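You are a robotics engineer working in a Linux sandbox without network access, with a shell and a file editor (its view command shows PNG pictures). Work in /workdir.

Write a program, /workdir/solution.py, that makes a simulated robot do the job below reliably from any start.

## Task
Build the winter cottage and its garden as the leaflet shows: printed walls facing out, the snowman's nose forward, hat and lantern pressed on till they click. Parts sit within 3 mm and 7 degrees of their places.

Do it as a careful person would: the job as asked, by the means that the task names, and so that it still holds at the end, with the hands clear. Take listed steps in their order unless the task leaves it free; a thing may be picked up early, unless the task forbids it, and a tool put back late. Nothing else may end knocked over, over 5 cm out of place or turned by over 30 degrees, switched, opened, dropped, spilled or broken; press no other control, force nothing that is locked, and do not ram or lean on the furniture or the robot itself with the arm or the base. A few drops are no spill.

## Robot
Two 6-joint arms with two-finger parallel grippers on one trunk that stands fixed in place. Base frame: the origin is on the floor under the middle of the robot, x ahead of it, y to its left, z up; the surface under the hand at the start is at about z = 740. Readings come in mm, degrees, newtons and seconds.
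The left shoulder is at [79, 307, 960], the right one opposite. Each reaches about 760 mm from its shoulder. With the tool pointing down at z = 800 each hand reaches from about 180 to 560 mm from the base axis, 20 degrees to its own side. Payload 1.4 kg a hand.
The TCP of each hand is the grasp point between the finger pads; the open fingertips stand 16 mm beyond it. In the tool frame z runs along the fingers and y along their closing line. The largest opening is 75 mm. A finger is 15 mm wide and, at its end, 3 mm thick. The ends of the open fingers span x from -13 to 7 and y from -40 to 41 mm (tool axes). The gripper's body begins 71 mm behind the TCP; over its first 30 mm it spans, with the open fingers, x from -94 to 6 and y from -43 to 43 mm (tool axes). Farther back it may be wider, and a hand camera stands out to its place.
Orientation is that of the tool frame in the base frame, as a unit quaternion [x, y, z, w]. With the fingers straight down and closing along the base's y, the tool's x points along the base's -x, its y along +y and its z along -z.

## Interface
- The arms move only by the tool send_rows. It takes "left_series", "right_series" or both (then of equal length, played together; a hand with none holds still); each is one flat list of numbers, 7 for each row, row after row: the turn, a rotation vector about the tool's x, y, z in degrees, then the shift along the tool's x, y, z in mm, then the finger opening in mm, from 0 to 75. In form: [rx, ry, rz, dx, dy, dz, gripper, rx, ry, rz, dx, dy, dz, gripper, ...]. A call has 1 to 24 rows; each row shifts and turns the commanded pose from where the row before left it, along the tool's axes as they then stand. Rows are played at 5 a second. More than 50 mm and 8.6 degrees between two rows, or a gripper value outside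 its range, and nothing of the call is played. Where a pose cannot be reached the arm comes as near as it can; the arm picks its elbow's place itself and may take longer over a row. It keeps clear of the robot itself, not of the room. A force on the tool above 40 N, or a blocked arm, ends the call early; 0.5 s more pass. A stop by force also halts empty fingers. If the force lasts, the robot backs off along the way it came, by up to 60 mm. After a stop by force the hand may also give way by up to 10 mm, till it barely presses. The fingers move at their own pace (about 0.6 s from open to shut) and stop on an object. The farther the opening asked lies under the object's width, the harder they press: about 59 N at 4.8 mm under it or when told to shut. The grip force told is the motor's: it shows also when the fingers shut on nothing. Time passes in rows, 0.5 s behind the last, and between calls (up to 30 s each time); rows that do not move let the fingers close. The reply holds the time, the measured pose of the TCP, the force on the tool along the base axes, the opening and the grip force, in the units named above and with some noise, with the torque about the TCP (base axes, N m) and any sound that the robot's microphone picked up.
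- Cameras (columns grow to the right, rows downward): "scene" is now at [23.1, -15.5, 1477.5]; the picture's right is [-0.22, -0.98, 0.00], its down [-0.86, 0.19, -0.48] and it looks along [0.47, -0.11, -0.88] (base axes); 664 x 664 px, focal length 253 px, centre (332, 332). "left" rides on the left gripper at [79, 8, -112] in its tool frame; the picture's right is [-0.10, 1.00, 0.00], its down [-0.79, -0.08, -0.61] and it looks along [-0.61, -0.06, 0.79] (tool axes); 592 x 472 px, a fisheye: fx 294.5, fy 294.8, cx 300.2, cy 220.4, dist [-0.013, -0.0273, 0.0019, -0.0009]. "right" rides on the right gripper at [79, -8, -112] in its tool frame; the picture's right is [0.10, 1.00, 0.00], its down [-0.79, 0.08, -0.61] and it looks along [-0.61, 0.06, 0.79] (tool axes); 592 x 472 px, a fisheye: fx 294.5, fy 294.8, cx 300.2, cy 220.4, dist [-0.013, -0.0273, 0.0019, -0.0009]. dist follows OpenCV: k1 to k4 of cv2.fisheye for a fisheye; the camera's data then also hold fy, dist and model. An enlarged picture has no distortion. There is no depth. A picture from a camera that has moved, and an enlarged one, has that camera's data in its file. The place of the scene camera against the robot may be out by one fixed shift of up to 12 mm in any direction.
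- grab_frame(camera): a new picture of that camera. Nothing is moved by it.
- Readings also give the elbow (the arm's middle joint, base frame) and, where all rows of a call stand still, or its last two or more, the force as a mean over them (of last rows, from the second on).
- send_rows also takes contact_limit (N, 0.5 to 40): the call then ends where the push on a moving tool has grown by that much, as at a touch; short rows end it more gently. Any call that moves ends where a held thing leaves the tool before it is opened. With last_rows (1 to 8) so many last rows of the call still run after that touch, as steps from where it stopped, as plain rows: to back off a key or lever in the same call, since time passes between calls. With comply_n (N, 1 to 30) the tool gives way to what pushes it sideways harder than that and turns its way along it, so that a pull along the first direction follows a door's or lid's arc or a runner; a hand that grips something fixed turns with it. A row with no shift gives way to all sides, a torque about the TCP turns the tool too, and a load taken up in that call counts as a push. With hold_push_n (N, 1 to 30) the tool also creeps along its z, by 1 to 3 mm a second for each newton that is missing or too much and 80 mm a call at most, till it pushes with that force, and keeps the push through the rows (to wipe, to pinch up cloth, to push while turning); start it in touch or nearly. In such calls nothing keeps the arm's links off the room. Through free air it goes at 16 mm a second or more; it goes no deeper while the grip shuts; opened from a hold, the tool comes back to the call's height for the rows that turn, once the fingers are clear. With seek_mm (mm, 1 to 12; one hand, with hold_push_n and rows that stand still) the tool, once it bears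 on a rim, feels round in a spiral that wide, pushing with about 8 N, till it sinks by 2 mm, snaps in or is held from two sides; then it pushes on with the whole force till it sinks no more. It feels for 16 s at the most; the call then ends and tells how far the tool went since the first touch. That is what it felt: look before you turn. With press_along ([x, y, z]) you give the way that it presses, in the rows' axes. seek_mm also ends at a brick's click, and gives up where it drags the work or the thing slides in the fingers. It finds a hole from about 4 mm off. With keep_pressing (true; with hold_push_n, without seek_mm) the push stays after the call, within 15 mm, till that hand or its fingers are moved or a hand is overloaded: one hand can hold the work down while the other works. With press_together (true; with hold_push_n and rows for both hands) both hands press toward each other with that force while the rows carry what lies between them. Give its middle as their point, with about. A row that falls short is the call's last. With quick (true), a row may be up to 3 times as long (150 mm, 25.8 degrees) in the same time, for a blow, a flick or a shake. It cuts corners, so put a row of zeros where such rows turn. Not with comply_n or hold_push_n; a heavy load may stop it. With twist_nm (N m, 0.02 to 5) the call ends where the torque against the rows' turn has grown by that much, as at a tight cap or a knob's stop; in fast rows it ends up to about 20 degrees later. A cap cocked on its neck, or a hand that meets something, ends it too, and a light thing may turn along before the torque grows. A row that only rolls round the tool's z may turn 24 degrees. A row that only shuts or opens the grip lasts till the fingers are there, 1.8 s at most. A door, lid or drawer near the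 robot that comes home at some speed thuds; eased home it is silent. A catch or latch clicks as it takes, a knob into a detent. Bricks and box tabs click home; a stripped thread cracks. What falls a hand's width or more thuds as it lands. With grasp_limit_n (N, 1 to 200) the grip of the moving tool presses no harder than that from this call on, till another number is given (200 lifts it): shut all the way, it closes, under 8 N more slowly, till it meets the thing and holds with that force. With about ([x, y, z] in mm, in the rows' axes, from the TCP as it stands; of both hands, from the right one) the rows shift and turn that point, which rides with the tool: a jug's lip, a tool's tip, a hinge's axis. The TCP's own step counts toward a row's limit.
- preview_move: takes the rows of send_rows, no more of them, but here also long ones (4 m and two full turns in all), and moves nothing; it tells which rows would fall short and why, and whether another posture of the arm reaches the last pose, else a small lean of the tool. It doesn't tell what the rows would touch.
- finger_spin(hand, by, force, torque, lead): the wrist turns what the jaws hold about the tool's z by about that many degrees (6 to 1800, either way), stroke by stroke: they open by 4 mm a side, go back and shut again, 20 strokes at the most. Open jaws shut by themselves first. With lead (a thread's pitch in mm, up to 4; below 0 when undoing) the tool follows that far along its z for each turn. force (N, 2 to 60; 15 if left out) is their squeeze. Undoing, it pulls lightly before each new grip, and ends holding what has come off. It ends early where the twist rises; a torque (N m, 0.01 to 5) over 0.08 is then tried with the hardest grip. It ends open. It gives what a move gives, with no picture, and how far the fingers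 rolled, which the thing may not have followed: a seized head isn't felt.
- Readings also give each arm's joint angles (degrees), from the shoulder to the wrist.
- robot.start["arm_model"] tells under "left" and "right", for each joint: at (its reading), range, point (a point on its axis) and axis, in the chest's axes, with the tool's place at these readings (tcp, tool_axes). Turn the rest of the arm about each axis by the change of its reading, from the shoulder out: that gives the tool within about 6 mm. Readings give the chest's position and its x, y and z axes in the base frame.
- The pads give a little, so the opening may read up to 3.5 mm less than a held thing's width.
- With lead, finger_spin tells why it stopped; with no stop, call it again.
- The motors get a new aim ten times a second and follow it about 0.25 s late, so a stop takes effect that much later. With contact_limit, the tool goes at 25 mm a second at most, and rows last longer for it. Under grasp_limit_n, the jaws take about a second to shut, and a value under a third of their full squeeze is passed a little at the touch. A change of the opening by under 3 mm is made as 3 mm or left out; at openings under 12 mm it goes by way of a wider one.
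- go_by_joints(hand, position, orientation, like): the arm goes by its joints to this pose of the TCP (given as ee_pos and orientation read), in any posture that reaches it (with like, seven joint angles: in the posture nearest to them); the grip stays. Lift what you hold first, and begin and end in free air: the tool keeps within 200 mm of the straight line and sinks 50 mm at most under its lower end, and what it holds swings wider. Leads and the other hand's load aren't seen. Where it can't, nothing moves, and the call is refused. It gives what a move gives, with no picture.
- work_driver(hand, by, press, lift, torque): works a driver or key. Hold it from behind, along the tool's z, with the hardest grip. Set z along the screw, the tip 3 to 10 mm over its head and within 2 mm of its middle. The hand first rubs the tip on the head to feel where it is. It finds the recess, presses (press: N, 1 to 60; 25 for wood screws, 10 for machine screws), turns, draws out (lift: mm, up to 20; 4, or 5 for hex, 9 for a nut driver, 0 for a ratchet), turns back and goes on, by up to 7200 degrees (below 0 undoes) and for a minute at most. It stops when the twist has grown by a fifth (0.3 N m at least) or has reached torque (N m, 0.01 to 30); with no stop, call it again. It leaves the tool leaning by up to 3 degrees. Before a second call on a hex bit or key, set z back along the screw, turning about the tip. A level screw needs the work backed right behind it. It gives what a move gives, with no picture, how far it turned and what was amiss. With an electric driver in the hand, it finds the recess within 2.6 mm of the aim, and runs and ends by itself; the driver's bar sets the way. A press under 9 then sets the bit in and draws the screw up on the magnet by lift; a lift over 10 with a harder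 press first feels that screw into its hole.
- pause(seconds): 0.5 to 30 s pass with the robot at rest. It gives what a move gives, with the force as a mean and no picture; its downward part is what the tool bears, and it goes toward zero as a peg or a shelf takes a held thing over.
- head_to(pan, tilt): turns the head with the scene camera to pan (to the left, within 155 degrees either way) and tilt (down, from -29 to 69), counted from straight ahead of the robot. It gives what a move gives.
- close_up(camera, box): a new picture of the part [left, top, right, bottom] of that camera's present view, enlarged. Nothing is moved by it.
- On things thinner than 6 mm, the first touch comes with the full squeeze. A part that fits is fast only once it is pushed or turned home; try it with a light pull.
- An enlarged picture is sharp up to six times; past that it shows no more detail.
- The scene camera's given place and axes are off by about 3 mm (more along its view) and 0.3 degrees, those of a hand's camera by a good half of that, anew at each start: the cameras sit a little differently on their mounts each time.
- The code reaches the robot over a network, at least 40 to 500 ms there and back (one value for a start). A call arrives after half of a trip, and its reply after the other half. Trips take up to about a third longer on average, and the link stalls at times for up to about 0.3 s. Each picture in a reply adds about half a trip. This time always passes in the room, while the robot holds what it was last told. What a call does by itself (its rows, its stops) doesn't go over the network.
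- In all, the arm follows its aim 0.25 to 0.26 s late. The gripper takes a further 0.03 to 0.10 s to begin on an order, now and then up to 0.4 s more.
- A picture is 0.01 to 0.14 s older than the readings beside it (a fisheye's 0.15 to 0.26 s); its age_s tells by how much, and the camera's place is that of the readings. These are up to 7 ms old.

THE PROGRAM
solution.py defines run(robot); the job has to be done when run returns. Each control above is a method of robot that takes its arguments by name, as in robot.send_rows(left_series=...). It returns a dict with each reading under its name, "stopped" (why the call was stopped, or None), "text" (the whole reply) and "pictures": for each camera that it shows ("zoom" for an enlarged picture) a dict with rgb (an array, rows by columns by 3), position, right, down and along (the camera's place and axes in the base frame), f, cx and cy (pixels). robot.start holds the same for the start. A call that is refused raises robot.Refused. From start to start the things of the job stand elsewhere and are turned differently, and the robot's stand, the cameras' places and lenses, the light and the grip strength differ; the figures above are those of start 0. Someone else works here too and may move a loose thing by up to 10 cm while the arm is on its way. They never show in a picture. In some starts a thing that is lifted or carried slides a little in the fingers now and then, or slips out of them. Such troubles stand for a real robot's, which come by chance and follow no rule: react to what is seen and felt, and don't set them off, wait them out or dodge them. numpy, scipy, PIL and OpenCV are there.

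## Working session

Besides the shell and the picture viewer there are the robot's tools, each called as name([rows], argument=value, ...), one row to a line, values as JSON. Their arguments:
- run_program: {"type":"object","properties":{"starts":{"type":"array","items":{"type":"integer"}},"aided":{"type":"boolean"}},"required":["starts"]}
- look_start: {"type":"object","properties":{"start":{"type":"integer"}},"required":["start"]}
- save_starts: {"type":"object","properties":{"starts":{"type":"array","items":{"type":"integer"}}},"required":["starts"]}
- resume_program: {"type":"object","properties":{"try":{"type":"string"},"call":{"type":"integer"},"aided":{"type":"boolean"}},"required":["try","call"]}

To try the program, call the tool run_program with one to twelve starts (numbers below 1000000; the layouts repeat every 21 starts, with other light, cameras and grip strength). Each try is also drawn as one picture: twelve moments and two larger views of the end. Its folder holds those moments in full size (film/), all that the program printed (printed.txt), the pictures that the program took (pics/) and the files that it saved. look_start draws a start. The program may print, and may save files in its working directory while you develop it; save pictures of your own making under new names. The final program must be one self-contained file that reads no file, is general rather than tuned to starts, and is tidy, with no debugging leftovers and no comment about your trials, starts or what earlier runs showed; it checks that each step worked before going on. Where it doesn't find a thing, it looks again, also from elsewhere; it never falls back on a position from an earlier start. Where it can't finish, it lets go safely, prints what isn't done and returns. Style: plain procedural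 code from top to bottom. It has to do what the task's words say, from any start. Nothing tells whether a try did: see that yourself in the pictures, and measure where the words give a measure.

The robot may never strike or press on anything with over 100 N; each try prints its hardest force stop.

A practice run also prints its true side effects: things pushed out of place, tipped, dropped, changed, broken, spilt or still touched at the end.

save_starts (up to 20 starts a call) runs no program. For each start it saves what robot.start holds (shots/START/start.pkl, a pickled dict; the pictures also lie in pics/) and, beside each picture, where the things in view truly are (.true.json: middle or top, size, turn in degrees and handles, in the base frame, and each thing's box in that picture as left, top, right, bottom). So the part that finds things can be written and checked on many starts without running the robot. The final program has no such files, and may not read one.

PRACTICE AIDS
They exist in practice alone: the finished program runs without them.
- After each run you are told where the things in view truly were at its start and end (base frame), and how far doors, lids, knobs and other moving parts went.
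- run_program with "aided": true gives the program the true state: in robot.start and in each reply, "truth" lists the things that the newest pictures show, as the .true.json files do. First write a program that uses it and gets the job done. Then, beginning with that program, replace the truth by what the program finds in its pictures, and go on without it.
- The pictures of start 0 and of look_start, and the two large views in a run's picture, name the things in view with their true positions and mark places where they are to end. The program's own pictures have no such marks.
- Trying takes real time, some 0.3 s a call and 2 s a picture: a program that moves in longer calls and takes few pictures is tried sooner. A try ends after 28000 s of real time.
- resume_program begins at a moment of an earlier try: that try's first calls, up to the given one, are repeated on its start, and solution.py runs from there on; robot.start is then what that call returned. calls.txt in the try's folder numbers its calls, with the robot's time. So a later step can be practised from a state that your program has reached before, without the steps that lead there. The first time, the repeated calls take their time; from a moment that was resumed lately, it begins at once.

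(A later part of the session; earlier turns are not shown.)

```bash
cd /workdir; cat dev/lib.py | head -70; grep -n "def make_view" -A14 dev/*.py | grep -v "^dev/e" | head -30; grep -n "def mosaic" -A22 dev/vis.py dev/geo.py; grep -n '"holder"' -A3 dev/shapes.py; grep -n "def holder_shape\|def board_shape" -A16 dev/shapes.py; ls -d runs/0*/ | wc -l; ls runs/0*/pics/013_zoom.png | wc -l; df -h /workdir | tail -1
```

```text
import json,glob,pickle,os
_d='/workdir/dev/'
for _f in ['head','kin','geo','vis','shapes','find','survey','arm','room','plan','look','act','job','dev']:
    exec(compile(open(_d+_f+'.py').read(),_d+_f+'.py','exec'))
np.set_printoptions(precision=2,suppress=True,linewidth=170)
def load(fn):
    p=json.load(open(fn.replace('.png','.json')))
    p['rgb']=cv2.imread(fn)[...,::-1].copy()
    return p
def draw(view,marks,S=2,col=(0,255,0),im=None):
    if im is None: im=cv2.resize(view['rgb'].astype(np.uint8)[...,::-1],None,fx=S,fy=S,interpolation=cv2.INTER_CUBIC)
    uv=(project(view,marks[:,:3])+0.5)*S-0.5
    for u,v in uv:
        if 0<=u<im.shape[1]-1 and 0<=v<im.shape[0]-1: im[int(v+.5),int(u+.5)]=col
    return im
def runpics(run):
    """pair log entries with their picture files"""
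    L=pickle.load(open(run+'/log.pkl','rb'))
    fs=[f for f in sorted(glob.glob(run+'/pics/*.png')) if not os.path.basename(f).startswith('000')]
    out=[];k=0;last=None
    for tag,r,c in L:
        if 'right_ee_pos' in r: last=r
        for cam in r['pictures']:
            while True:
                p=load(fs[k]);k+=1
                if np.allclose(p['position'],r['pictures'][cam]['position']) and fs[k-1].endswith(cam+'.png'): break
            out.append((tag,cam,p,last,c,fs[k-1]))
    return out
def rectify(v,O,ax,up,x0,x1,z0,z1,S,grid=10,gamma=0.7):
    a=np.arange(x0,x1,1/S);z=np.arange(z1,z0,-1/S);A,Z=np.meshgrid(a,z)
    X=np.array(O,float)+A[...,None]*np.array(ax,float)+Z[...,None]*np.array(up,float)
    im=sample(v['rgb'],project(v,X));im=(255*(im/255)**gamma).astype(np.uint8)[...,::-1].copy()
    for t in range(-200,200,grid):
        y=int((z1-t)*S);x=int((t-x0)*S)
        cv2.putText(im,str(t),(0,y),0,0.3,(0,255,255));cv2.putText(im,str(t),(x,im.shape[0]-2),0,0.3,(0,255,255))
        for u in range(-200,200,grid): cv2.circle(im,(int((u-x0)*S),y),1,(0,255,0),-1)
    return im
def hcat(ims):
    H=max(i.shape[0] for i in ims)
    return np.hstack([np.pad(i,((0,H-i.shape[0]),(0,0),(0,0))) for i in ims])
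def vcat(ims):
    W=max(i.shape[1] for i in ims)
    return np.vstack([np.pad(i,((0,0),(0,W-i.shape[1]),(0,0))) for i in ims])
def layout(i):
    d={}
    for c in ['scene','left','right']:
        for th in json.load(open(f'/workdir/shots/{i}/pics/000_{c}.true.json'))['things']:
            d[(th['name'],tuple(th['centre']))]=th
    return list(d.values())
def survey_views(i):
    d=glob.glob(f'/workdir/runs/0[01][04]_start{i}')[0]
    return mosaic([make_view(load(f)) for f in sorted(glob.glob(d+'/pics/*zoom.png'))]),make_view(load(sorted(glob.glob(d+'/pics/*scene.png'))[-1]))
dev/vis.py:5:def make_view(picture):
dev/vis.py-6-    """A picture with its camera: T holds the camera's right, down, along and place."""
dev/vis.py-7-    axes = np.array([picture["right"], picture["down"], picture["along"]], float).T
dev/vis.py-8-    rgb = np.asarray(picture["rgb"], np.float32)
dev/vis.py-9-    return {"T": pose(Rotation.from_matrix(axes).as_matrix(), picture["position"]), "rgb": rgb, "f": picture["f"],
dev/vis.py-10-            "fy": picture.get("fy", picture["f"]), "cx": picture["cx"], "cy": picture["cy"],
dev/vis.py-11-            "dist": picture["dist"] if picture.get("model") == "fisheye" else None}
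dev/vis.py-12-
dev/vis.py-13-
dev/vis.py-14-def project(view, points):
dev/vis.py-15-    x, y, z = np.moveaxis(apply(inv(view["T"]), points), -1, 0)
dev/vis.py-16-    if view["dist"] is None:
dev/vis.py-17-        scale = 1 / np.maximum(z, 1.0)
dev/vis.py-18-    else:
dev/vis.py-19-        r = np.maximum(np.hypot(x, y), 1e-9)
dev/vis.py:181:def mosaic(views):
dev/vis.py-182-    """Joins enlarged pictures, taken from one place, into one view."""
dev/vis.py-183-    f = max(view["f"] for view in views)
dev/vis.py-184-    spans = np.array([(np.array([[0, 0], view["rgb"].shape[1::-1]]) - (view["cx"], view["cy"])) * f / view["f"]
dev/vis.py-185-                      for view in views])
dev/vis.py-186-    low = np.floor(spans[:, 0].min(0))
dev/vis.py-187-    size = tuple(int(n) for n in spans[:, 1].max(0) - low)
dev/vis.py-188-    rgb = np.zeros(size[::-1] + (3,), np.float32)
dev/vis.py-189-    for view, span in zip(views, spans):
dev/vis.py-190-        k = f / view["f"]
dev/vis.py-191-        shift = span[0] - low + (k - 1) * PIXEL_CENTRE
dev/vis.py-192-        cv2.warpAffine(view["rgb"], np.array([[k, 0, shift[0]], [0, k, shift[1]]]), size, rgb, cv2.INTER_LINEAR,
dev/vis.py-193-                       cv2.BORDER_TRANSPARENT)
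dev/vis.py-194-    return {"T": views[0]["T"], "rgb": rgb, "f": f, "fy": f, "cx": -low[0], "cy": -low[1], "dist": None}
147:        "base": base_shape(), "rack": rack_shape(), "holder": holder_shape(), "leaflet": leaflet_shape(),
148-        "door gable": wall_shape(gable, [("red", -13.5, 13.5, 0.5, 45)]),
149-        "window gable": wall_shape(gable, [("yellow", -31, -7, 17, 45), ("yellow", 7, 31, 17, 45)]),
150-        "side wall": wall_shape(side, [("yellow", -14.5, 14.5, 16, 44)]),
43:def holder_shape():
44-    marks = [loop_marks(rectangle(0, 0, 170, 160, 0), 6)] + [circle_marks(9.5, 0, c, 2.5, -1) for c in HOLDER_HOLES]
45-    return shape([(box(-85, 85, -80, 80, -12, 0), "")], marks, step=7)
46-
47-
48-def leaflet_shape():
49-    sheet = rectangle(0, 148.5, 420, 297, 0)
50-    corners = apply(pose(turn("x", 60)), sheet)
51-    marks = loop_marks(sheet, 8, 1) @ np.kron(np.eye(3), turn("x", 60).T)
52-    return whole([solid(np.vstack([corners, corners * (1, 0, 0) + (0, 190, 0)]))], [marks], [], None, [])
53-
54-
55-def upright(outline, y):
56-    return [(x, y, z) for x, z in outline]
57-
58-
59-def flat_shape(outlines, edge, material, prints=()):
134
91
/dev/vda        252G   11G   71G  13% /
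```

```bash
cd /workdir/dev; wc -l *.py; cat survey.py; cat find.py
```

```text
   423 act.py
   316 arm.py
    50 base_exp.py
    19 build.py
   135 dev.py
    38 e1.py
   138 e10.py
    23 e11.py
    18 e12.py
    20 e13.py
    22 e14.py
    25 e15.py
    15 e16.py
     7 e17.py
    26 e18.py
    15 e2.py
    26 e3.py
    48 e4.py
    51 e5.py
    42 e6.py
    36 e7.py
    22 e8.py
    48 e9.py
     7 ed.py
   118 find.py
   192 geo.py
     8 head.py
   185 job.py
   112 kin.py
    52 lib.py
    16 lint.py
   386 look.py
    43 main.py
    13 map.py
    20 ortho.py
    29 pl.py
    27 pl2.py
   220 plan.py
   150 room.py
   204 shapes.py
    14 sheet.py
   210 survey.py
   194 vis.py
  3763 total


# ---------------------------------------------------------------- what stands where

BOARDS = {"base": 18, "rack": 16, "holder": 12}
HOLDER_DEPTH = 7
RESTS = {  # the telling colour, the size of its blob, and the ways a part may rest: its turn about x and about y
    "tea light": ("white", 36, [(0, 0), (0, 90), (0, 135)]),
    "roof": ("purple", 90, [(0, 0), (90, 0), (0, 135)]),
    "green tree": ("green", 34, [(0, 0), (0, 99)]), "teal tree": ("teal", 30, [(0, 0), (0, 99)]),
    "gold tree": ("gold", 24, [(0, 0), (0, 102)]),
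    "snowman body": ("red", 14, [(0, 0), (0, 77)]), "lamp post": ("black", 18, [(0, 0), (0, 92)]),
    "lantern": ("yellow", 14, [(0, 83), (0, 0)]),
    "snowman head": ("white", 22, [(0, 0), (0, 90), (-90, 0)]),
    "hat": ("black", 18, [(0, 0), (0, 180), (0, 106)]),
    "gate post": ("red", 20, [(0, 90), (0, 0)]), "fence": ("white", 40, [(90, 0), (-90, 0)]),
    "side wall": ("blue", 55, [(-90, 0)]), "door gable": ("blue", 70, [(-90, 0)]),
    "window gable": ("blue", 70, [(-90, 0)])}
LOOSE = ("roof", "green tree", "teal tree", "snowman body", "tea light", "gold tree", "snowman head", "lamp post",
         "lantern", "hat")
WALLS = ("side wall", "door gable", "window gable")
BALLS = ("snowman head", "snowman body")
ROUND = ("tea light", "green tree", "teal tree", "gold tree", "snowman body", "lamp post", "lantern", "hat")


def add_thing(cell, name, kind, T, on=None):
    cell["things"][name] = {"kind": kind, "form": cell["forms"][kind], "T": T, "on": on, "home": T, "last": T, "done": False,
                            "failed takes": [], "failed puts": [], "failed stops": [], "haunts": [], "not at": [],
                            "unseen": 0, "sure": False, "fallen": False, "shifted": False, "doubt": None}


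def standing(cell, but=()):
    """The things whose place is known and that no hand holds."""
    return {name: thing for name, thing in cell["things"].items()
            if name not in but and thing["T"] is not None and thing["on"] not in SIDE}


def screens_of(cell, but=(), margin=1.0):
    return [(thing["form"], thing["T"], -0.2 if name in BOARDS else margin)
            for name, thing in standing(cell, but).items()]


def ground(cell, points):
    """The height of the table or board under each point."""
    z = np.full(np.shape(points)[:-1], TABLE)
    for name, thing in standing(cell).items():
        if name in BOARDS:
            local = np.abs(apply(inv(thing["T"]), points)[..., :2])
            z = np.where((local < thing["form"]["corners"].max(0)[:2]).all(-1), thing["T"][2, 3], z)
    return z


def at_rest(form, R, z):
    return pose(R, (0, 0, z - (form["corners"] @ R[2]).min()))


def on_table(cell, view, spot, size, screens):
    """Whether a spot lies on a board or amid this table's wood, rather than on the leaflet or at a neighbour's."""
    if ground(cell, spot) > TABLE:
        return True
    around = ring(min(0.6 * size + 12, 50), spot[2], 36, spot[:2])
    around = around[~covered(screens, view["T"][:3, 3], around) & in_picture(view, project(view, around))]
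    return size > 50 or len(around) > 8 and np.mean(likeness(view, around[None], ["wood"]) > 0.3) > 0.5


def at_hole(cell, view, spot):
    """Whether the line of sight through a spot ends in one of the base's dark holes."""
    T, eye = cell["things"]["base"]["T"], view["T"][:3, 3]
    end = apply(inv(T), eye + (spot - eye) * (T[2, 3] - eye[2]) / (spot[2] - eye[2]))
    return np.linalg.norm(np.array(list(HOLES.values()) + GATE) - end[:2], axis=1).min() < 8


def overlaps(cell, name, T):
    """Whether a part at T would reach into another one."""
    points = apply(T, cell["things"][name]["form"]["skin"][:, :3])
    return any(np.mean(distance_to(other["form"]["solids"], apply(inv(other["T"]), points)) < -1) > 0.08
               for other in standing(cell, [name] + list(BOARDS)).values() if other["sure"] or other["on"])


def middle_of(thing, T=None):
    return apply(thing["T"] if T is None else T, thing["form"]["centre"])


def trust(thing, T):
    """A factor that falls with each close look that didn't find the part about there."""
    return 0.55 ** sum(np.linalg.norm((middle_of(thing, T) - place)[:2]) < 14 for place in thing["not at"])


def forget(thing):
    """Notes that a part isn't where it was thought."""
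    thing["not at"].append(middle_of(thing))
    thing.update(last=thing["T"], T=None, on=None, doubt=None, fallen=thing["fallen"] or thing["on"] is not None)


def resting_poses(cell, view, name, spot, level, screens):
    """The ways in which a part may rest with its telling colour at a spot: (score, pose, None, how likely that is)."""
    thing = cell["things"][name]
    form, (material, size, rests) = thing["form"], RESTS[thing["kind"]]
    reach, found = max(size, form["radius"]), []
    for k, (a, b) in enumerate(rests):
        start = at_rest(form, turn("x", a) @ turn("y", b), spot[2] - level)
        upright = thing["kind"] in ROUND and abs(start[2, 2]) > 0.99
        yaws = [0] if upright else range(0, 360, 20)
        tries = [match_near(view, form, [onto_spot(view, form, material, pose(turn("z", yaw)) @ start, spot)],
                            0.25 * reach, screens) for yaw in yaws]
        order = np.argsort([-score for score, _ in tries])
        other_way = [i for i in order if thing["fallen"] and 4 < abs(i - order[0]) < 14]
        for _, T in [tries[i] for i in [order[0]] + other_way[:1]]:
            poses = [shifted(T, apply(T, form["centre"]), np.radians([0, 0, 0, 0, 0, angle])) for angle in (0, -7, 7)]
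            score, T = match_near(view, form, poses[:len(yaws)], 0.08 * reach, screens)
            T[2, 3] += ground(cell, apply(T, form["centre"])) + level - spot[2]
            found.append((score, T, None, 0.75 if (upright if thing["fallen"] else k > 0) else 1.0))
    return found


def find_part(cell, view, name, screens=()):
    """Looks for a part all over a view: (score, pose, what it stands in). Only one that fell may lie on the base."""
    thing = cell["things"][name]
    form, (material, size, rests) = thing["form"], RESTS[thing["kind"]]
    screens = list(screens) + screens_of(cell, [name], 2.0)
    patch = form["skin"][form["materials"] == material, :3].mean(0)
    level = apply(at_rest(form, turn("x", rests[0][0]) @ turn("y", rests[0][1]), 0), patch)[2]
    limit = np.inf if thing["fallen"] and material != "white" else TABLE + BOARDS["base"]
    spots = colour_spots(view, material, size, lambda p: (ground(cell, p) + level) * (ground(cell, p) < limit), screens, 30)
    spots = [spot for spot in spots
             if on_table(cell, view, spot, size, screens) and not (material == "black" and at_hole(cell, view, spot))]
    found = [entry for spot in spots[:4 + len(thing["not at"])] for entry in resting_poses(cell, view, name, spot, level, screens)]
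    if thing["kind"] in HOLES:
        for x, y in HOLDER_HOLES:
            T = cell["things"]["holder"]["T"] @ pose(None, (x, y, -HOLDER_DEPTH))
            found.append(match_near(view, form, [T], 1.5, screens) + ("holder", 1.2))
    judged = [(0.0, None, None)]
    for score, T, on, habit in sorted(found, key=lambda entry: -entry[0] * entry[3] * trust(thing, entry[1]))[:6]:
        if score > max(0.15, judged[0][0]):
            tilt, rise = (0.2, 0.3) if abs(T[2, 2]) > 0.99 else (6, 2) if thing["fallen"] else (2, 0.3)
            edges = fit_shape([view], form, T, spread((2.5, 2.5, rise), (tilt, tilt, 6)), screens)
            score = colour_match(view, form, edges["T"], screens)[0] * (0.2 + edges["share"]) * habit * trust(thing, T)
            score *= 0.4 if overlaps(cell, name, edges["T"]) else 1
            judged = sorted(judged + [(score, edges["T"], on)], key=lambda entry: -entry[0])
    return judged[0]


def by_its_nose(view, T):
    """An upright head at T, turned to where the picture shows its nose; None if the nose doesn't show."""
    poses = T @ np.array([pose(turn("z", angle)) for angle in range(0, 360, 3)])
    orange = likeness(view, placed(poses, np.array([(0, -r, 8.3) for r in (12, 13, 14, 15)])), ["orange"]).mean(1)
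    orange = gaussian_filter1d(orange, 1.2, mode="wrap")
    say("nose %.2f median %.2f turn %d" % (orange.max(), np.median(orange), 3 * orange.argmax()))
    return poses[orange.argmax()] if orange.max() > np.median(orange) + 0.25 else None


def find_base(cell, view):
    form = cell["forms"]["base"]
    score, T = find_board(view, form, "snow", 150, (0, 0, 0), TABLE + BOARDS["base"], range(0, 360, 10))
    if T is None:
        return None
    fits = [fit_shape([view], form, T @ pose(turn("z", a)), spread(8, (0.3, 0.3, 3))) for a in (0, 180)]
    best = fit_shape([view], form, max(fits, key=lambda f: f["share"])["T"], spread(8, (0.3, 0.3, 1)), search=False)
    return best["T"] if best["share"] > 0.5 else None


def find_rack(cell, view):
    """Finds the rack, and tells the walls in it apart by their prints."""
    forms = cell["forms"]
    kinds = ["side wall", "side wall", "door gable", "window gable"] + ["fence"] * 4
    slots = [pose(None, (x, y, 0)) for x, y in RACK_SLOTS]
    filled = joined([(forms["rack"], np.eye(4))] + [(forms[kind], T) for kind, T in zip(kinds, slots)])
    score, T = find_board(view, filled, "blue", 100, (-52, 10, 35), TABLE + BOARDS["rack"], range(-140, -39, 10))
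    if T is None:
        return False
    T = fit_shape([view], filled, T, spread((5, 5, 0.3), (0.2, 0.2, 2)))["T"]
    add_thing(cell, "rack", "rack", T)
    for i, slot in enumerate(slots):
        if i < 4:
            screens = screens_of(cell)
            kinds[i] = max(WALLS, key=lambda kind: colour_match(view, forms[kind], T @ slot, screens)[0]
                           + 0.25 * (kind == kinds[i]))
        number = " %d" % kinds[:i + 1].count(kinds[i]) if kinds[i] in ("side wall", "fence") else ""
        add_thing(cell, kinds[i] + number, kinds[i], T @ slot, "rack")
    return all(name in cell["things"] for name in ("door gable", "window gable", "side wall 2"))


def find_holder(cell, view):
    forms = cell["forms"]
    holes = [pose(None, (x, y, -HOLDER_DEPTH)) for x, y in HOLDER_POSTS]
    filled = joined([(forms["holder"], np.eye(4))] + [(forms["gate post"], T) for T in holes])
    anchor = HOLDER_POSTS[0] + (18,)
    score, T = find_board(view, filled, "red", 20, anchor, TABLE + BOARDS["holder"], range(-170, -9, 8))
    if T is not None:
        T = fit_shape([view], filled, T, spread((2, 2, 0.3), (0.2, 0.2, 2.5)))["T"]
        add_thing(cell, "holder", "holder", T)
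        for i, hole in enumerate(holes):
            add_thing(cell, "gate post %d" % (i + 1), "gate post", T @ hole, "holder")
    return T is not None


def find_front(view, band):
    """How far ahead the table begins."""
    points = grid(150, 450, *band, 5, TABLE)
    wood = cv2.erode((likeness(view, points, ["wood"]) > 0.3).astype(np.uint8), np.ones((3, 3)))
    return np.percentile(points[wood.argmax(0), 0, 0], 75)


def find_leaflet(cell, view):
    form, screens = cell["forms"]["leaflet"], screens_of(cell)
    back = apply(cell["things"]["base"]["T"], cell["forms"]["base"]["corners"])[:, 0].max()
    fits = [fit_shape([view], form, pose(turn("z", -93), (back + x, y, TABLE)), spread((25, 30, 0.5), (0.5, 0.5, 6)), screens)
            for x in (50, 120) for y in (-160, -90, -20, 50)]
    T = max(fits, key=lambda found: found["share"])["T"]
    add_thing(cell, "leaflet", "leaflet", fit_shape([view], form, T, spread((8, 8, 0.5), (0.5, 0.5, 2)), screens)["T"])


# ---------------------------------------------------------------- finding things by their colours

COLOURS = {  # log of red and of blue over green, and of brightness, against the table's wood; then their spreads
    "black": (-0.12, 0.23, -1.15, 0.09, 0.13, 0.6), "blue": (-0.4, 0.39, -0.45, 0.12, 0.11, 0.45),
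    "gold": (0.04, -0.35, -0.29, 0.06, 0.11, 0.35), "green": (-0.38, -0.03, -0.72, 0.11, 0.11, 0.45),
    "hole": (-0.06, 0.12, -0.8, 0.12, 0.16, 0.5), "orange": (0.35, -0.45, -0.2, 0.2, 0.2, 0.45),
    "purple": (0.35, 0.71, -0.53, 0.12, 0.15, 0.45),
    "red": (0.75, 0.2, -0.8, 0.22, 0.2, 0.6), "snow": (-0.18, 0.29, 0.62, 0.06, 0.07, 0.18),
    "teal": (-0.64, 0.24, -0.47, 0.14, 0.1, 0.45), "white": (-0.12, 0.2, 0.15, 0.08, 0.09, 0.55),
    "wood": (0, 0, -0.1, 0.06, 0.07, 0.4), "yellow": (0.07, -0.62, -0.2, 0.09, 0.2, 0.55)}
AREA = (150, 780, -580, 440)


def grid(x0, x1, y0, y1, step, z=0.0):
    x, y = np.meshgrid(np.arange(x0, x1 + 0.01, step), np.arange(y0, y1 + 0.01, step), indexing="ij")
    return np.stack([x, y, np.full(x.shape, float(z))], -1)


def wood_colour(view):
    uv = project(view, grid(220, 700, -480, 260, 5, TABLE))
    rgb = sample(view["rgb"], uv)[in_picture(view, uv)]
    wood = (rgb[:, 0] > 1.25 * rgb[:, 2]) & (rgb[:, 1] > 1.1 * rgb[:, 2]) & (rgb[:, 0] > rgb[:, 1]) & (rgb[:, 1] > 40)
    return np.median(rgb[wood], 0) if wood.sum() > 10 else np.array([148.0, 120, 88])


def likeness(view, points, materials):
    """How much the picture looks like the material at each point (0 to 1); points has two leading axes."""
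    if "wood" not in view:
        view["wood"] = wood_colour(view)
    uv = project(view, points)
    tone = np.log((sample(view["rgb"], uv) + 10) / (view["wood"] + 10))
    hue = np.stack([tone[..., 0] - tone[..., 1], tone[..., 2] - tone[..., 1], tone.mean(-1)], -1)
    colour = np.array([COLOURS[m] for m in materials])
    return in_picture(view, uv) / (1 + (((hue - colour[:, :3]) / colour[:, 3:]) ** 2).sum(-1) ** 2 / 16)


def colour_match(view, form, T, screens=(), shifts=np.zeros((1, 3))):
    """For each shift of the pose: how far the shape shows its colours, and how far they end at its outline."""
    rng = np.random.default_rng(0)
    eye = view["T"][:3, 3]
    local = apply(inv(T), eye)
    way = local - form["skin"][:, :3]
    way /= np.linalg.norm(way, axis=1, keepdims=True)
    facing = (way * form["skin"][:, 3:]).sum(1)
    picked = np.nonzero((form["materials"] != "") & (facing > rng.uniform(0.1, 0.9, len(facing))))[0]
    picked = np.hstack([rng.permutation(picked[form["materials"][picked] == material])[:200]
                        for material in np.unique(form["materials"])])
    picked = picked[~hidden(form["solids"], local, form["skin"][picked, :3], -0.4)]
    inner, way, materials = form["skin"][picked, :3], way[picked], form["materials"][picked]
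    aside = np.cross(way, rng.standard_normal(way.shape))
    rim = 2.5 + 0.06 * form["radius"]
    outer = inner + 2 * rim * aside / np.linalg.norm(aside, axis=1, keepdims=True)
    beside = ~hidden(form["solids"], local, outer - 300 * way, 0.5 * rim)
    inner, outer = apply(T, inner), apply(T, outer)
    seen = ~covered(screens, eye, inner) & in_picture(view, project(view, inner))
    if seen.sum() < max(6, 0.3 * len(seen)):
        return np.zeros(len(shifts))
    beside = rng.permutation(np.nonzero(beside & seen & ~covered(screens, eye, outer))[0])[:70]
    score, total = 0, 0
    for material in np.unique(materials[seen]):
        own = np.nonzero(seen & (materials == material))[0]
        weight = len(own) ** 0.3
        score = score + weight * likeness(view, inner[own[:60]] + shifts[:, None], [material]).mean(1)
        total += weight
    spill = likeness(view, outer[beside] + shifts[:, None], materials[beside]).mean(1) if len(beside) else 0.3
    return score / total * (1 - spill) * (0.6 + 0.4 * seen.mean())


def colour_spots(view, material, size, height, screens, count):
    """The places where a blob of this material and size shows best. height(points) is its level, or 0 to skip."""
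    step = max(2.0, size / 5)
    points = grid(*AREA, step)
    points[..., 2] = height(points)
    image = np.where(points[..., 2] > 0, likeness(view, points, [material]), 0).astype(np.float32)
    image = cv2.GaussianBlur(image, (0, 0), 0.3 * size / step) - 0.6 * cv2.GaussianBlur(image, (0, 0), size / step)
    peak = (image >= cv2.dilate(image, np.ones((2 * int(0.5 * size / step) + 1,) * 2))) & (image > 0.04)
    spots = points[peak][np.argsort(-image[peak])[:300]]
    return spots[~covered(screens, view["T"][:3, 3], spots)][:count]


def match_near(view, form, poses, reach, screens):
    """The best of these poses, each shifted by up to reach mm: (score, pose)."""
    shifts = grid(-reach, reach, -reach, reach, reach / 3).reshape(-1, 3)
    found = []
    for T in poses:
        scores = colour_match(view, form, T, screens, shifts)
        found.append((scores.max(), pose(None, shifts[scores.argmax()]) @ T))
    return max(found, key=lambda entry: entry[0])


def onto_spot(view, form, material, T, spot):
    """The pose T, shifted level till its patches of this material lie in the line of sight to the spot."""
    rows = form["skin"][form["materials"] == material]
    ray = spot - view["T"][:3, 3]
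    weights = np.maximum(-rows[:, 3:] @ T[:3, :3].T @ ray, 1e-3)
    middle = apply(T, np.average(rows[:, :3], 0, weights))
    return pose(None, spot + ray * (middle[2] - spot[2]) / ray[2] - middle) @ T


def fit_shape(views, form, T, cov, screens=(), search=True):
    return fit(views, lambda view, now: visible_marks(form, now, view["T"][:3, 3], screens), T,
               apply(T, form["centre"]), cov, search)


def heading(T):
    return np.degrees(np.arctan2(T[1, 0], T[0, 0]))


def find_board(view, form, material, size, anchor, z, yaws):
    """Finds a board, with what stands in it, by a blob of a material that lies at the anchor."""
    found = [(0.0, None)]
    for spot in colour_spots(view, material, size, lambda _: z + anchor[2], (), 5):
        poses = [pose(turn("z", yaw), spot) @ pose(None, -np.array(anchor, float)) for yaw in yaws]
        score, T = match_near(view, form, poses, 0.5 * size, ())
        found.append(match_near(view, form, [T @ pose(turn("z", a)) for a in (-6, -3, 0, 3, 6)], 0.15 * size, ()))
    return max(found, key=lambda entry: entry[0])
```

```bash
cd /workdir/dev; cat lib.py; cat /tmp/sv.py; cat main.py
```

```text
import json,glob,pickle,os
_d='/workdir/dev/'
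for _f in ['head','kin','geo','vis','shapes','find','survey','arm','room','plan','look','act','job','dev']:
    exec(compile(open(_d+_f+'.py').read(),_d+_f+'.py','exec'))
np.set_printoptions(precision=2,suppress=True,linewidth=170)
def load(fn):
    p=json.load(open(fn.replace('.png','.json')))
    p['rgb']=cv2.imread(fn)[...,::-1].copy()
    return p
def draw(view,marks,S=2,col=(0,255,0),im=None):
    if im is None: im=cv2.resize(view['rgb'].astype(np.uint8)[...,::-1],None,fx=S,fy=S,interpolation=cv2.INTER_CUBIC)
    uv=(project(view,marks[:,:3])+0.5)*S-0.5
    for u,v in uv:
        if 0<=u<im.shape[1]-1 and 0<=v<im.shape[0]-1: im[int(v+.5),int(u+.5)]=col
    return im
def runpics(run):
    """pair log entries with their picture files"""
    L=pickle.load(open(run+'/log.pkl','rb'))
    fs=[f for f in sorted(glob.glob(run+'/pics/*.png')) if not os.path.basename(f).startswith('000')]
    out=[];k=0;last=None
    for tag,r,c in L:
        if 'right_ee_pos' in r: last=r
        for cam in r['pictures']:
            while True:
                p=load(fs[k]);k+=1
                if np.allclose(p['position'],r['pictures'][cam]['position']) and fs[k-1].endswith(cam+'.png'): break
            out.append((tag,cam,p,last,c,fs[k-1]))
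    return out
def rectify(v,O,ax,up,x0,x1,z0,z1,S,grid=10,gamma=0.7):
    a=np.arange(x0,x1,1/S);z=np.arange(z1,z0,-1/S);A,Z=np.meshgrid(a,z)
    X=np.array(O,float)+A[...,None]*np.array(ax,float)+Z[...,None]*np.array(up,float)
    im=sample(v['rgb'],project(v,X));im=(255*(im/255)**gamma).astype(np.uint8)[...,::-1].copy()
    for t in range(-200,200,grid):
        y=int((z1-t)*S);x=int((t-x0)*S)
        cv2.putText(im,str(t),(0,y),0,0.3,(0,255,255));cv2.putText(im,str(t),(x,im.shape[0]-2),0,0.3,(0,255,255))
        for u in range(-200,200,grid): cv2.circle(im,(int((u-x0)*S),y),1,(0,255,0),-1)
    return im
def hcat(ims):
    H=max(i.shape[0] for i in ims)
    return np.hstack([np.pad(i,((0,H-i.shape[0]),(0,0),(0,0))) for i in ims])
def vcat(ims):
    W=max(i.shape[1] for i in ims)
    return np.vstack([np.pad(i,((0,0),(0,W-i.shape[1]),(0,0))) for i in ims])
def layout(i):
    d={}
    for c in ['scene','left','right']:
        for th in json.load(open(f'/workdir/shots/{i}/pics/000_{c}.true.json'))['things']:
            d[(th['name'],tuple(th['centre']))]=th
    return list(d.values())
def survey_views(i):
    d=glob.glob(f'/workdir/runs/0[01][04]_start{i}')[0]
    return mosaic([make_view(load(f)) for f in sorted(glob.glob(d+'/pics/*zoom.png'))]),make_view(load(sorted(glob.glob(d+'/pics/*scene.png'))[-1]))
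exec(open('/workdir/dev/lib.py').read())
def say(*a): pass
FORMS=kit_shapes()
import time
for i in map(int,sys.argv[1:]):
    t=time.time(); cell={'forms':FORMS}
    views=survey_views(i)
    scene_views=lambda c: views
    ok=survey(cell); tr=layout(i); out=[]
    for n in LOOSE:
        th=cell['things'][n]; w=n.replace(' tree',' paper tree'); c=[x for x in tr if w in x['name']]
        if th['T'] is None: out.append(n+':none'); continue
        d=min([np.linalg.norm((middle_of(th)-x['centre'])[:2]) for x in c] or [-1])
        if d>16 or (not th['sure'] and n!='snowman head'): out.append('%s:%.0f%s'%(n,d,'' if th['sure'] else '?'))
    print(i,ok,out,'%.0fs'%(time.time()-t),flush=True)


def do_step(cell, name):
    """Does one step of the leaflet. The gables may lean till the roof is due."""
    if name == "tea light":
        clear_the_way(cell)
    if name in DRAGS:
        draw_near(cell, DRAGS[name])
    for gable in GABLES * (name == "roof"):
        make_sure(cell, gable)
    make_sure(cell, name, 4.5 if name in GABLES else 2.1)


def guarded(cell, work, name):
    """Does a piece of the job. If it is broken off, the hands put down what they hold."""
    try:
        work(cell, name)
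    except (cell["robot"].Refused, ValueError) as trouble:
        say("CRASH", __import__("traceback").format_exc()[-500:])
        print("broken off at the %s: %s" % (name, trouble))
        for arm in cell["arms"].values():
            sync_command(cell, arm)
            if arm["holds"]:
                handling(set_aside, cell, arm)


def run(robot):
    cell = restore(robot, *RESUME) if RESUME else prepare(robot)  # DEV: cell = prepare(robot)
    if cell is None:
        print("not done: anything, as the base, the rack and the holder weren't all found")
        return
    for name in STEPS:
        if cell["things"][name]["done"]: continue  # DEV:
        checkpoint(cell, name)
        guarded(cell, do_step, name)
    checkpoint(cell, "review")
    for name in STEPS:
        if name not in NEEDS["roof"]:
            guarded(cell, make_sure, name)
    park(cell)
    checkpoint(cell, "end")
    missing = [name for name in STEPS if not cell["things"][name]["done"]]
    print("not done: " + ", ".join(missing) if missing else "every part was seen in its place")
```

```bash
cd /workdir/dev; cat job.py; cat room.py
```

```text
# ---------------------------------------------------------------- the job

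GABLES = ("door gable", "window gable")
NEEDS = {"roof": ("tea light", "side wall 1", "side wall 2") + GABLES, "lantern": ("lamp post",),
         "snowman head": ("snowman body",), "hat": ("snowman head",)}
DRAGS = {"door gable": "rack", "window gable": "base"}  # which board may be drawn nearer before a step
STEP_TIME, JOB_TIME = 450, 2700  # seconds after which the robot gives up
MOST_MISHAPS = 6  # stops by force, and vain searches for a board


def handling(work, cell, *details):
    """Does a piece of work with a part in hand. If the part is dropped, that is noted and the result is False."""
    try:
        return work(cell, *details)
    except Dropped:
        note_drop(cell)
        return False


def carry(cell, name, move):
    """Makes one planned move with a part. Tells whether the part then stands where the move was to end."""
    arm = move["arm"]
    say("plan", name, arm["hand"], "goal" if move["last leg"] else move["stop"][0], round(move["cost"], 1),
        inverse(arm["hand"], move["tool"]).round())
    done = take(cell, name, arm, move["tool"]) and put(cell, arm, *move["stop"])
    if arm["holds"]:
        set_aside(cell, arm)
    return done


def clear_the_way(cell, board=None, T=None):
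    """Puts those loose parts aside that would be hard to take in their turn, or that a board would run into."""
    for name in LOOSE:
        for _ in range(3):
            move = plan_aside(cell, name, board, T)
            if move is None or handling(carry, cell, name, move):
                break
            if cell["things"][name]["T"] is None:
                search(cell, name)


def drag(cell, board, T, name, arm, tool):
    """Grips a wall that stands in a board, and draws the board to T by it."""
    things = cell["things"]
    say("DRAG", board, name, arm["hand"], (T - things[board]["T"])[:2, 3], heading(inv(things[board]["T"]) @ T))
    if grasp(cell, name, arm, tool):
        start, before = tool_pose(arm), things[board]["T"]
        slot = inv(before) @ things[name]["T"]
        end = T @ inv(before) @ start
        way = (end - start)[:3, 3] / max(np.linalg.norm((end - start)[:3, 3]), 10)
        pull, give = (5, 5) if board == "base" else (2, 0)  # N that it takes, and mm by which the wall leans under it
        poses = between(start, pose(None, give * way) @ end, eased(10))
        follow(cell, arm, poses, np.outer(np.minimum(np.arange(len(poses)) / 4, 1), pull * way))
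        move_board(cell, board, pose(None, -give * way) @ tool_pose(arm) @ inv(start) @ before)
        things[board]["shifted"] = True
        let_go(cell, arm, board, slot)
        if not sight_board(cell, arm, [hand_view(cell, arm)], board, things[board]["T"][:3, 3]):
            find_board_again(cell, board)
        say("dragged", (things[board]["T"] - T)[:2, 3], heading(inv(T) @ things[board]["T"]))


def draw_near(cell, board):
    """Draws a board a little nearer if its far slots are barely in reach."""
    T = plan_drag(cell, board)
    if T is None:
        return
    clear_the_way(cell, board, T)
    for _ in range(4):
        handle, off = plan_handle(cell, board, T), inv(cell["things"][board]["T"]) @ T
        if handle is None or np.linalg.norm(off[:3, 3]) < 9 and abs(heading(off)) < 4:
            return
        handling(drag, cell, board, T, *handle)


def off_place(cell, name, T):
    return apart(cell["things"][name], pose_on(cell, *STEPS[name]), T)


def in_place(cell, name):
    """Whether a part stands in its slot or hole or on its pin, though it may lean or be turned."""
    thing = cell["things"][name]
    return thing["on"] == "base" and off_place(cell, name, thing["T"])[0] < 3


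def inspect(cell, name, within, arm=None):
    """Looks whether a part sits within so many mm of its place; if it seems not to, also from elsewhere."""
    thing, eyes, amiss = cell["things"][name], [], []
    for attempt in range(4):
        if attempt or arm is None:
            arm = look_at_part(cell, name, eyes)
        found = sight_seated(cell, arm, name, *STEPS[name], 1.5) if arm else None
        if found and found["shows"] and found["share"] > 0.5 - 0.03 * attempt:
            _, shift, angle = off_place(cell, name, found["T"])
            clear = np.degrees(np.sqrt(found["cov"][5, 5])) < 2.5
            say("check", name, "shift %.1f angle %.1f" % (shift, angle), clear)
            if name in CLICKED or clear and shift < within and angle < 2.5 + within:
                return True
            amiss += [found["T"]] * bool(clear)
            if len(amiss) == 2:
                break
    say("BAD", name, len(amiss))
    if amiss:
        thing["T"] = amiss[-1]
    else:
        forget(thing)
    return False


def set_right(cell, name, move):
    """Grips a part that leans or is turned in its place, and rights it there. Tells whether it did."""
    arm, (on, place) = move["arm"], STEPS[name]
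    say("ADJUST", name, arm["hand"], round(move["cost"], 1))
    if not grasp(cell, name, arm, move["tool"]):
        return False
    places = place @ likenesses(cell["things"][name]["kind"])
    place = places[(pose_on(cell, on, places) * load_pose(cell, arm))[:, :3, :3].sum((1, 2)).argmax()]
    goal = pose_on(cell, on, place)
    steer(cell, arm, goal, ((0, 0, 1.5), 6, (0, 0, 0)))
    inch(cell, arm, tool_for(cell, arm, goal, (0, 0, 1.5))[0], (0, 0, 0), 1.2, per_degree=0.5)
    let_go(cell, arm, on, place)
    return True


def clock(cell):
    return max(arm["t"] for arm in cell["arms"].values())


def install(cell, name, within):
    """Brings a part to its place, by way of stopovers where need be. Tells whether it is then seen to sit right."""
    thing, end, rightings = cell["things"][name], min(clock(cell) + STEP_TIME, JOB_TIME), 0
    for _ in range(12):
        if clock(cell) > end or cell["mishaps"] > MOST_MISHAPS or rightings == 3:
            break
        if thing["T"] is None and not search(cell, name):
            break
        foot, shift, angle = off_place(cell, name, thing["T"]) + (np.inf if name in CLICKED else 0)
        if shift < 1.2 and angle < 2.5:
            if inspect(cell, name, within):
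                return True
            continue
        move = plan_move(cell, name)
        if move is None:
            say("NO PLAN", name)
            if thing["on"] or thing["not at"]:
                break
            forget(thing)
        elif move["last leg"] and foot < 1.8 and angle < 30:
            rightings += 1
            if handling(set_right, cell, name, move) and inspect(cell, name, within, move["arm"]):
                return True
        elif handling(carry, cell, name, move) and move["last leg"] and inspect(cell, name, within, move["arm"]):
            return True
    return False


def make_sure(cell, name, within=2.1):
    """Installs a part if all that it needs is in place; one that was installed before is looked at again."""
    thing = cell["things"][name]
    if not (thing["done"] and inspect(cell, name, within)):
        thing["done"] = all(in_place(cell, other) for other in NEEDS.get(name, ())) and install(cell, name, within)
    say("RESULT", name, thing["done"])


def prepare(robot):
    """Surveys the table and learns the arms' errors. Returns all that is known, or None if the kit isn't found."""
    cell = {"robot": robot, "forms": kit_shapes(), "things": {}, "grips": {}, "mishaps": 0,
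            "arms": {hand: new_arm(robot.start, hand) for hand in SIDE}}
    DEV["cell"] = cell
    for arm in cell["arms"].values():
        sync_command(cell, arm)
    for pan, tilt in ((0, 60), (-12, 55), (12, 65), (0, 50)):
        robot.head_to(pan=pan, tilt=tilt)
        if survey(cell):
            break
    else:
        return None
    for arm in cell["arms"].values():
        calibrate(cell, arm)
    say("front", cell["front"], "band", np.round(cell["band"]), [a["errors"][:3].round() for a in cell["arms"].values()])
    for name in LOOSE:
        if not (cell["things"][name]["sure"] or confirm(cell, name)):
            search(cell, name)
    return cell


# ---------------------------------------------------------------- room for the hand

MAP_CORNER, MAP_SIZE = np.array([0, -750]), (950, 1450)
CLOUDS = {}
PLATE = whole([solid(box(-120, 164, -432, 432, 789, 860))], [], [], None, [])  # it carries the arms


def hand_cloud(hand, opening):
    """Points all over the hand and wrist, in the tool's axes."""
    key = hand, int(np.ceil(opening / 2))
    if key not in CLOUDS:
        pieces = [piece["corners"] for piece in hand_shape(hand, 2 * key[1])["solids"]]
        pieces += [np.vstack([ring(r, z, 8, (89, 11 * SIDE[hand])) for r, z in ball(18, -123, -141, -105)]),
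                   np.vstack([ring(42, z, 8, (-44, 0)) for z in (-205, -145)])]
        CLOUDS[key] = np.vstack([np.vstack([corners, surface_points(corners, 5 if corners[:, 2].max() > 0 else 10)[:, :3]])
                                 for corners in pieces])
    return CLOUDS[key]


def placed(poses, cloud):
    return cloud @ poses[:, :3, :3].transpose(0, 2, 1) + poses[:, None, :3, 3]


def at_trunk(points, margin, plate_only=False):
    """Whether any of each row of points lies at the plate that carries the arms, under it, or at their shoulders."""
    x, y, z = np.moveaxis(points, -1, 0)
    plate = (x < 164 + margin) & (np.abs(y) < 432 + margin) & (z < 860 + margin) & (z > (789 - margin) * plate_only)
    return (plate | (np.hypot(x - 72, np.abs(y) - 300) < 54 + margin) & (z > 850) & (z < 1020)).any(-1)


def meets_trunk(arm, poses, cloud, leeway=0, plate_only=False):
    """Whether the hand at each pose is too near the robot's body, either truly or as its motors read it."""
    points = placed(poses, cloud)
    meets = at_trunk(points, -2 - leeway, plate_only)
    for k in np.nonzero(at_trunk(points, 40) & ~meets)[0]:
        read = forward(arm["hand"], joints_for(arm, poses[k]) - arm["errors"][OFFSETS])
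        meets[k] = at_trunk(apply(read, cloud), 10 - 1.5 * leeway, plate_only)
    return meets


def laden_cloud(cell, arm, opening):
    """Points all over the hand and what it holds, in the tool's axes."""
    cloud = hand_cloud(arm["hand"], max(arm["width"], opening))
    if arm["holds"]:
        thing = cell["things"][arm["holds"]]
        cloud = np.vstack([cloud, apply(thing["grip"], thing["form"]["skin"][::2, :3])])
    return cloud


def off_trunk(cell, arm, T):
    """The tool pose T, drawn forward as far as it takes to have the hand out from under the plate."""
    poses = np.array([pose(None, (x, 0, 0)) @ T for x in range(0, 49, 4)])
    return poses[meets_trunk(arm, poses, laden_cloud(cell, arm, arm["opening"])[::2], 1).argmin()]


def relief(thing):
    """The top of a thing in mm over the table, on a grid of 1 mm: (where it lies on the map, heights)."""
    if thing.get("relief") is None or thing["relief"][0] is not thing["T"]:
        corners = apply(thing["T"], thing["form"]["corners"])[:, :2] - MAP_CORNER
        low = np.clip(corners.min(0), 0, MAP_SIZE).astype(int)
        high = np.clip(corners.max(0) + 2, 0, MAP_SIZE).astype(int)
        x, y = np.meshgrid(*(np.arange(a, b, dtype=np.float32) + c for a, b, c in zip(low, high, MAP_CORNER)), indexing="ij")
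        heights = np.zeros(x.shape, np.float32)
        for piece in thing["form"]["solids"]:
            normals = piece["normals"] @ thing["T"][:3, :3].T
            top, bottom = np.full(x.shape, np.inf), np.full(x.shape, -np.inf)
            for (nx, ny, nz), offset in zip(normals, piece["offsets"] - normals @ thing["T"][:3, 3] - 0.3):
                z = -(nx * x + ny * y + offset) / (nz if abs(nz) > 1e-6 else 1e-6)
                top, bottom = (np.minimum(top, z), bottom) if nz > -1e-6 else (top, np.maximum(bottom, z))
            heights = np.maximum(heights, np.where(top >= bottom, top - TABLE, 0))
        thing["relief"] = thing["T"], np.s_[low[0]:high[0], low[1]:high[1]], heights.clip(0, 235).round().astype(np.uint8)
    return thing["relief"][1:]


def height_map(cell, but=()):
    """The height of everything over the table; the neighbours' things at both sides count as a low wall."""
    heights = np.zeros(MAP_SIZE, np.uint8)
    if "band" in cell:
        heights[:, :int(cell["band"][0] - MAP_CORNER[1])] = heights[:, int(cell["band"][1] - MAP_CORNER[1]):] = 38
    for thing in standing(cell, but).values():
        where, top = relief(thing)
        heights[where] = np.maximum(heights[where], top)
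    return heights


def widened(heights, by):
    return cv2.dilate(heights, cv2.getStructuringElement(cv2.MORPH_ELLIPSE, (2 * by + 1,) * 2))


def height_at(heights, points):
    i, j = (np.clip(points[..., k] - MAP_CORNER[k] + 0.5, 0, MAP_SIZE[k] - 1).astype(np.int32) for k in (0, 1))
    return heights[i, j] + np.float32(TABLE)


def room_maps(cell, but=()):
    """Height maps with a growing gap kept round the parts; the first must never be entered."""
    heights = height_map(cell, but)
    boards = height_map(cell, [name for name in cell["things"] if name not in BOARDS])
    parts = np.where(heights > boards, heights, 0)
    return np.stack([np.maximum(widened(boards, gap), np.where(widened(parts, gap) > 0, widened(parts, gap) + gap, 0))
                     for gap in (2, 4, 7, 11)], -1)


def strain(arm, poses, leeway=0):
    """How awkward these tool poses are for the arm; infinite where it doesn't reach them with room to spare."""
    places = wrist_place(arm["hand"], inv(stand(arm)) @ poses)
    q = joints_at(places) - arm["errors"][OFFSETS]
    spare = np.minimum(q - JOINT_RANGE[:, 0], JOINT_RANGE[:, 1] - q) - (3, 3, 3, 9, 12, 5)
    spare[:, 0] = np.minimum(spare[:, 0], 2 * (82 - q[:, 0]))
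    spare[:, 2] = REACH - np.hypot(places[:, 1], np.maximum(np.abs(places[:, 2]), places[:, 2] + 15))
    cost = np.exp(-spare.clip(0) / 12) @ (3, 3, 10, 3, 3, 3) + ((q[:, 4] - 90) / 60) ** 2 + 0.3 * (q[:, 5] / 90) ** 2
    return np.where((spare > -leeway * np.array([1, 1, 4, 2, 2, 1])).all(1) & (places[:, 1] > 90 - 5 * leeway), cost, np.inf)


def in_reach(arm, T):
    """The tool pose T, tipped toward or away from the shoulder as far as it takes to have it well in reach."""
    axis = np.cross(T[:3, 3] - (79, 307 * SIDE[arm["hand"]], 0), (0, 0, 1))
    twist = np.radians(np.hstack([0, 0, 0, axis / np.linalg.norm(axis)]))
    poses = np.array([shifted(T, T[:3, 3], angle * twist) for angle in sorted(range(10, -11, -2), key=abs)])
    return poses[np.isfinite(strain(arm, poses, 1)).argmax()]


def blindness(arm, poses, maps):
    """For each tool pose, the share of the camera's view of the fingers that something stands in."""
    targets = np.array([(0, 0, 12), (25, 0, 12), (-25, 0, 12), (0, 25, 12), (0, -25, 12)])
    lines = np.linspace(0.65 * targets + 0.35 * arm["seat"][:3, 3], arm["seat"][:3, 3], 10, axis=1)
    points = placed(poses, lines.reshape(-1, 3)).reshape(len(poses), *lines.shape)
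    return ((height_at(maps[..., 0], points) > points[..., 2]).any(2) | at_trunk(points, 10, True)).mean(1)


def pose_costs(arm, poses, opening, maps, leeway=0):
    """The cost of having the open hand at each pose, having come from above.

    Leeway eases the margins of a plan, and lets a hand that leans toward the trunk reach under the plate.
    """
    cost = strain(arm, poses, leeway)
    cloud = hand_cloud(arm["hand"], opening).astype(np.float32)
    for group in np.array_split(np.nonzero(np.isfinite(cost))[0], 1 + len(cost) // 400):
        points = placed(poses[group].astype(np.float32), cloud)
        inside = height_at(maps, points) + 0.5 - 0.7 * leeway > points[..., 2:]
        swinging, inside = inside[:, cloud[:, 2] < -35].any(1), inside.any(1)
        cost[group] += np.where(inside[:, 0], np.inf, inside[:, 1:] @ (3, 1.5, 0.5) + swinging[:, 1:3] @ (7, 1.5))
        group = group[~inside[:, 0]]
        cost[group] += 10 * blindness(arm, poses[group], maps) ** 2
        group = group[meets_trunk(arm, poses[group], cloud[::4], leeway)]
        slips_under = (leeway > 0) & (poses[group, 0, 2] < -0.45) & ~meets_trunk(arm, poses[group], cloud[::2], leeway, True)
        cost[group] += np.where(slips_under, 3 + 20 * np.abs(poses[group, 0, 1]), np.inf)
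    return cost
```

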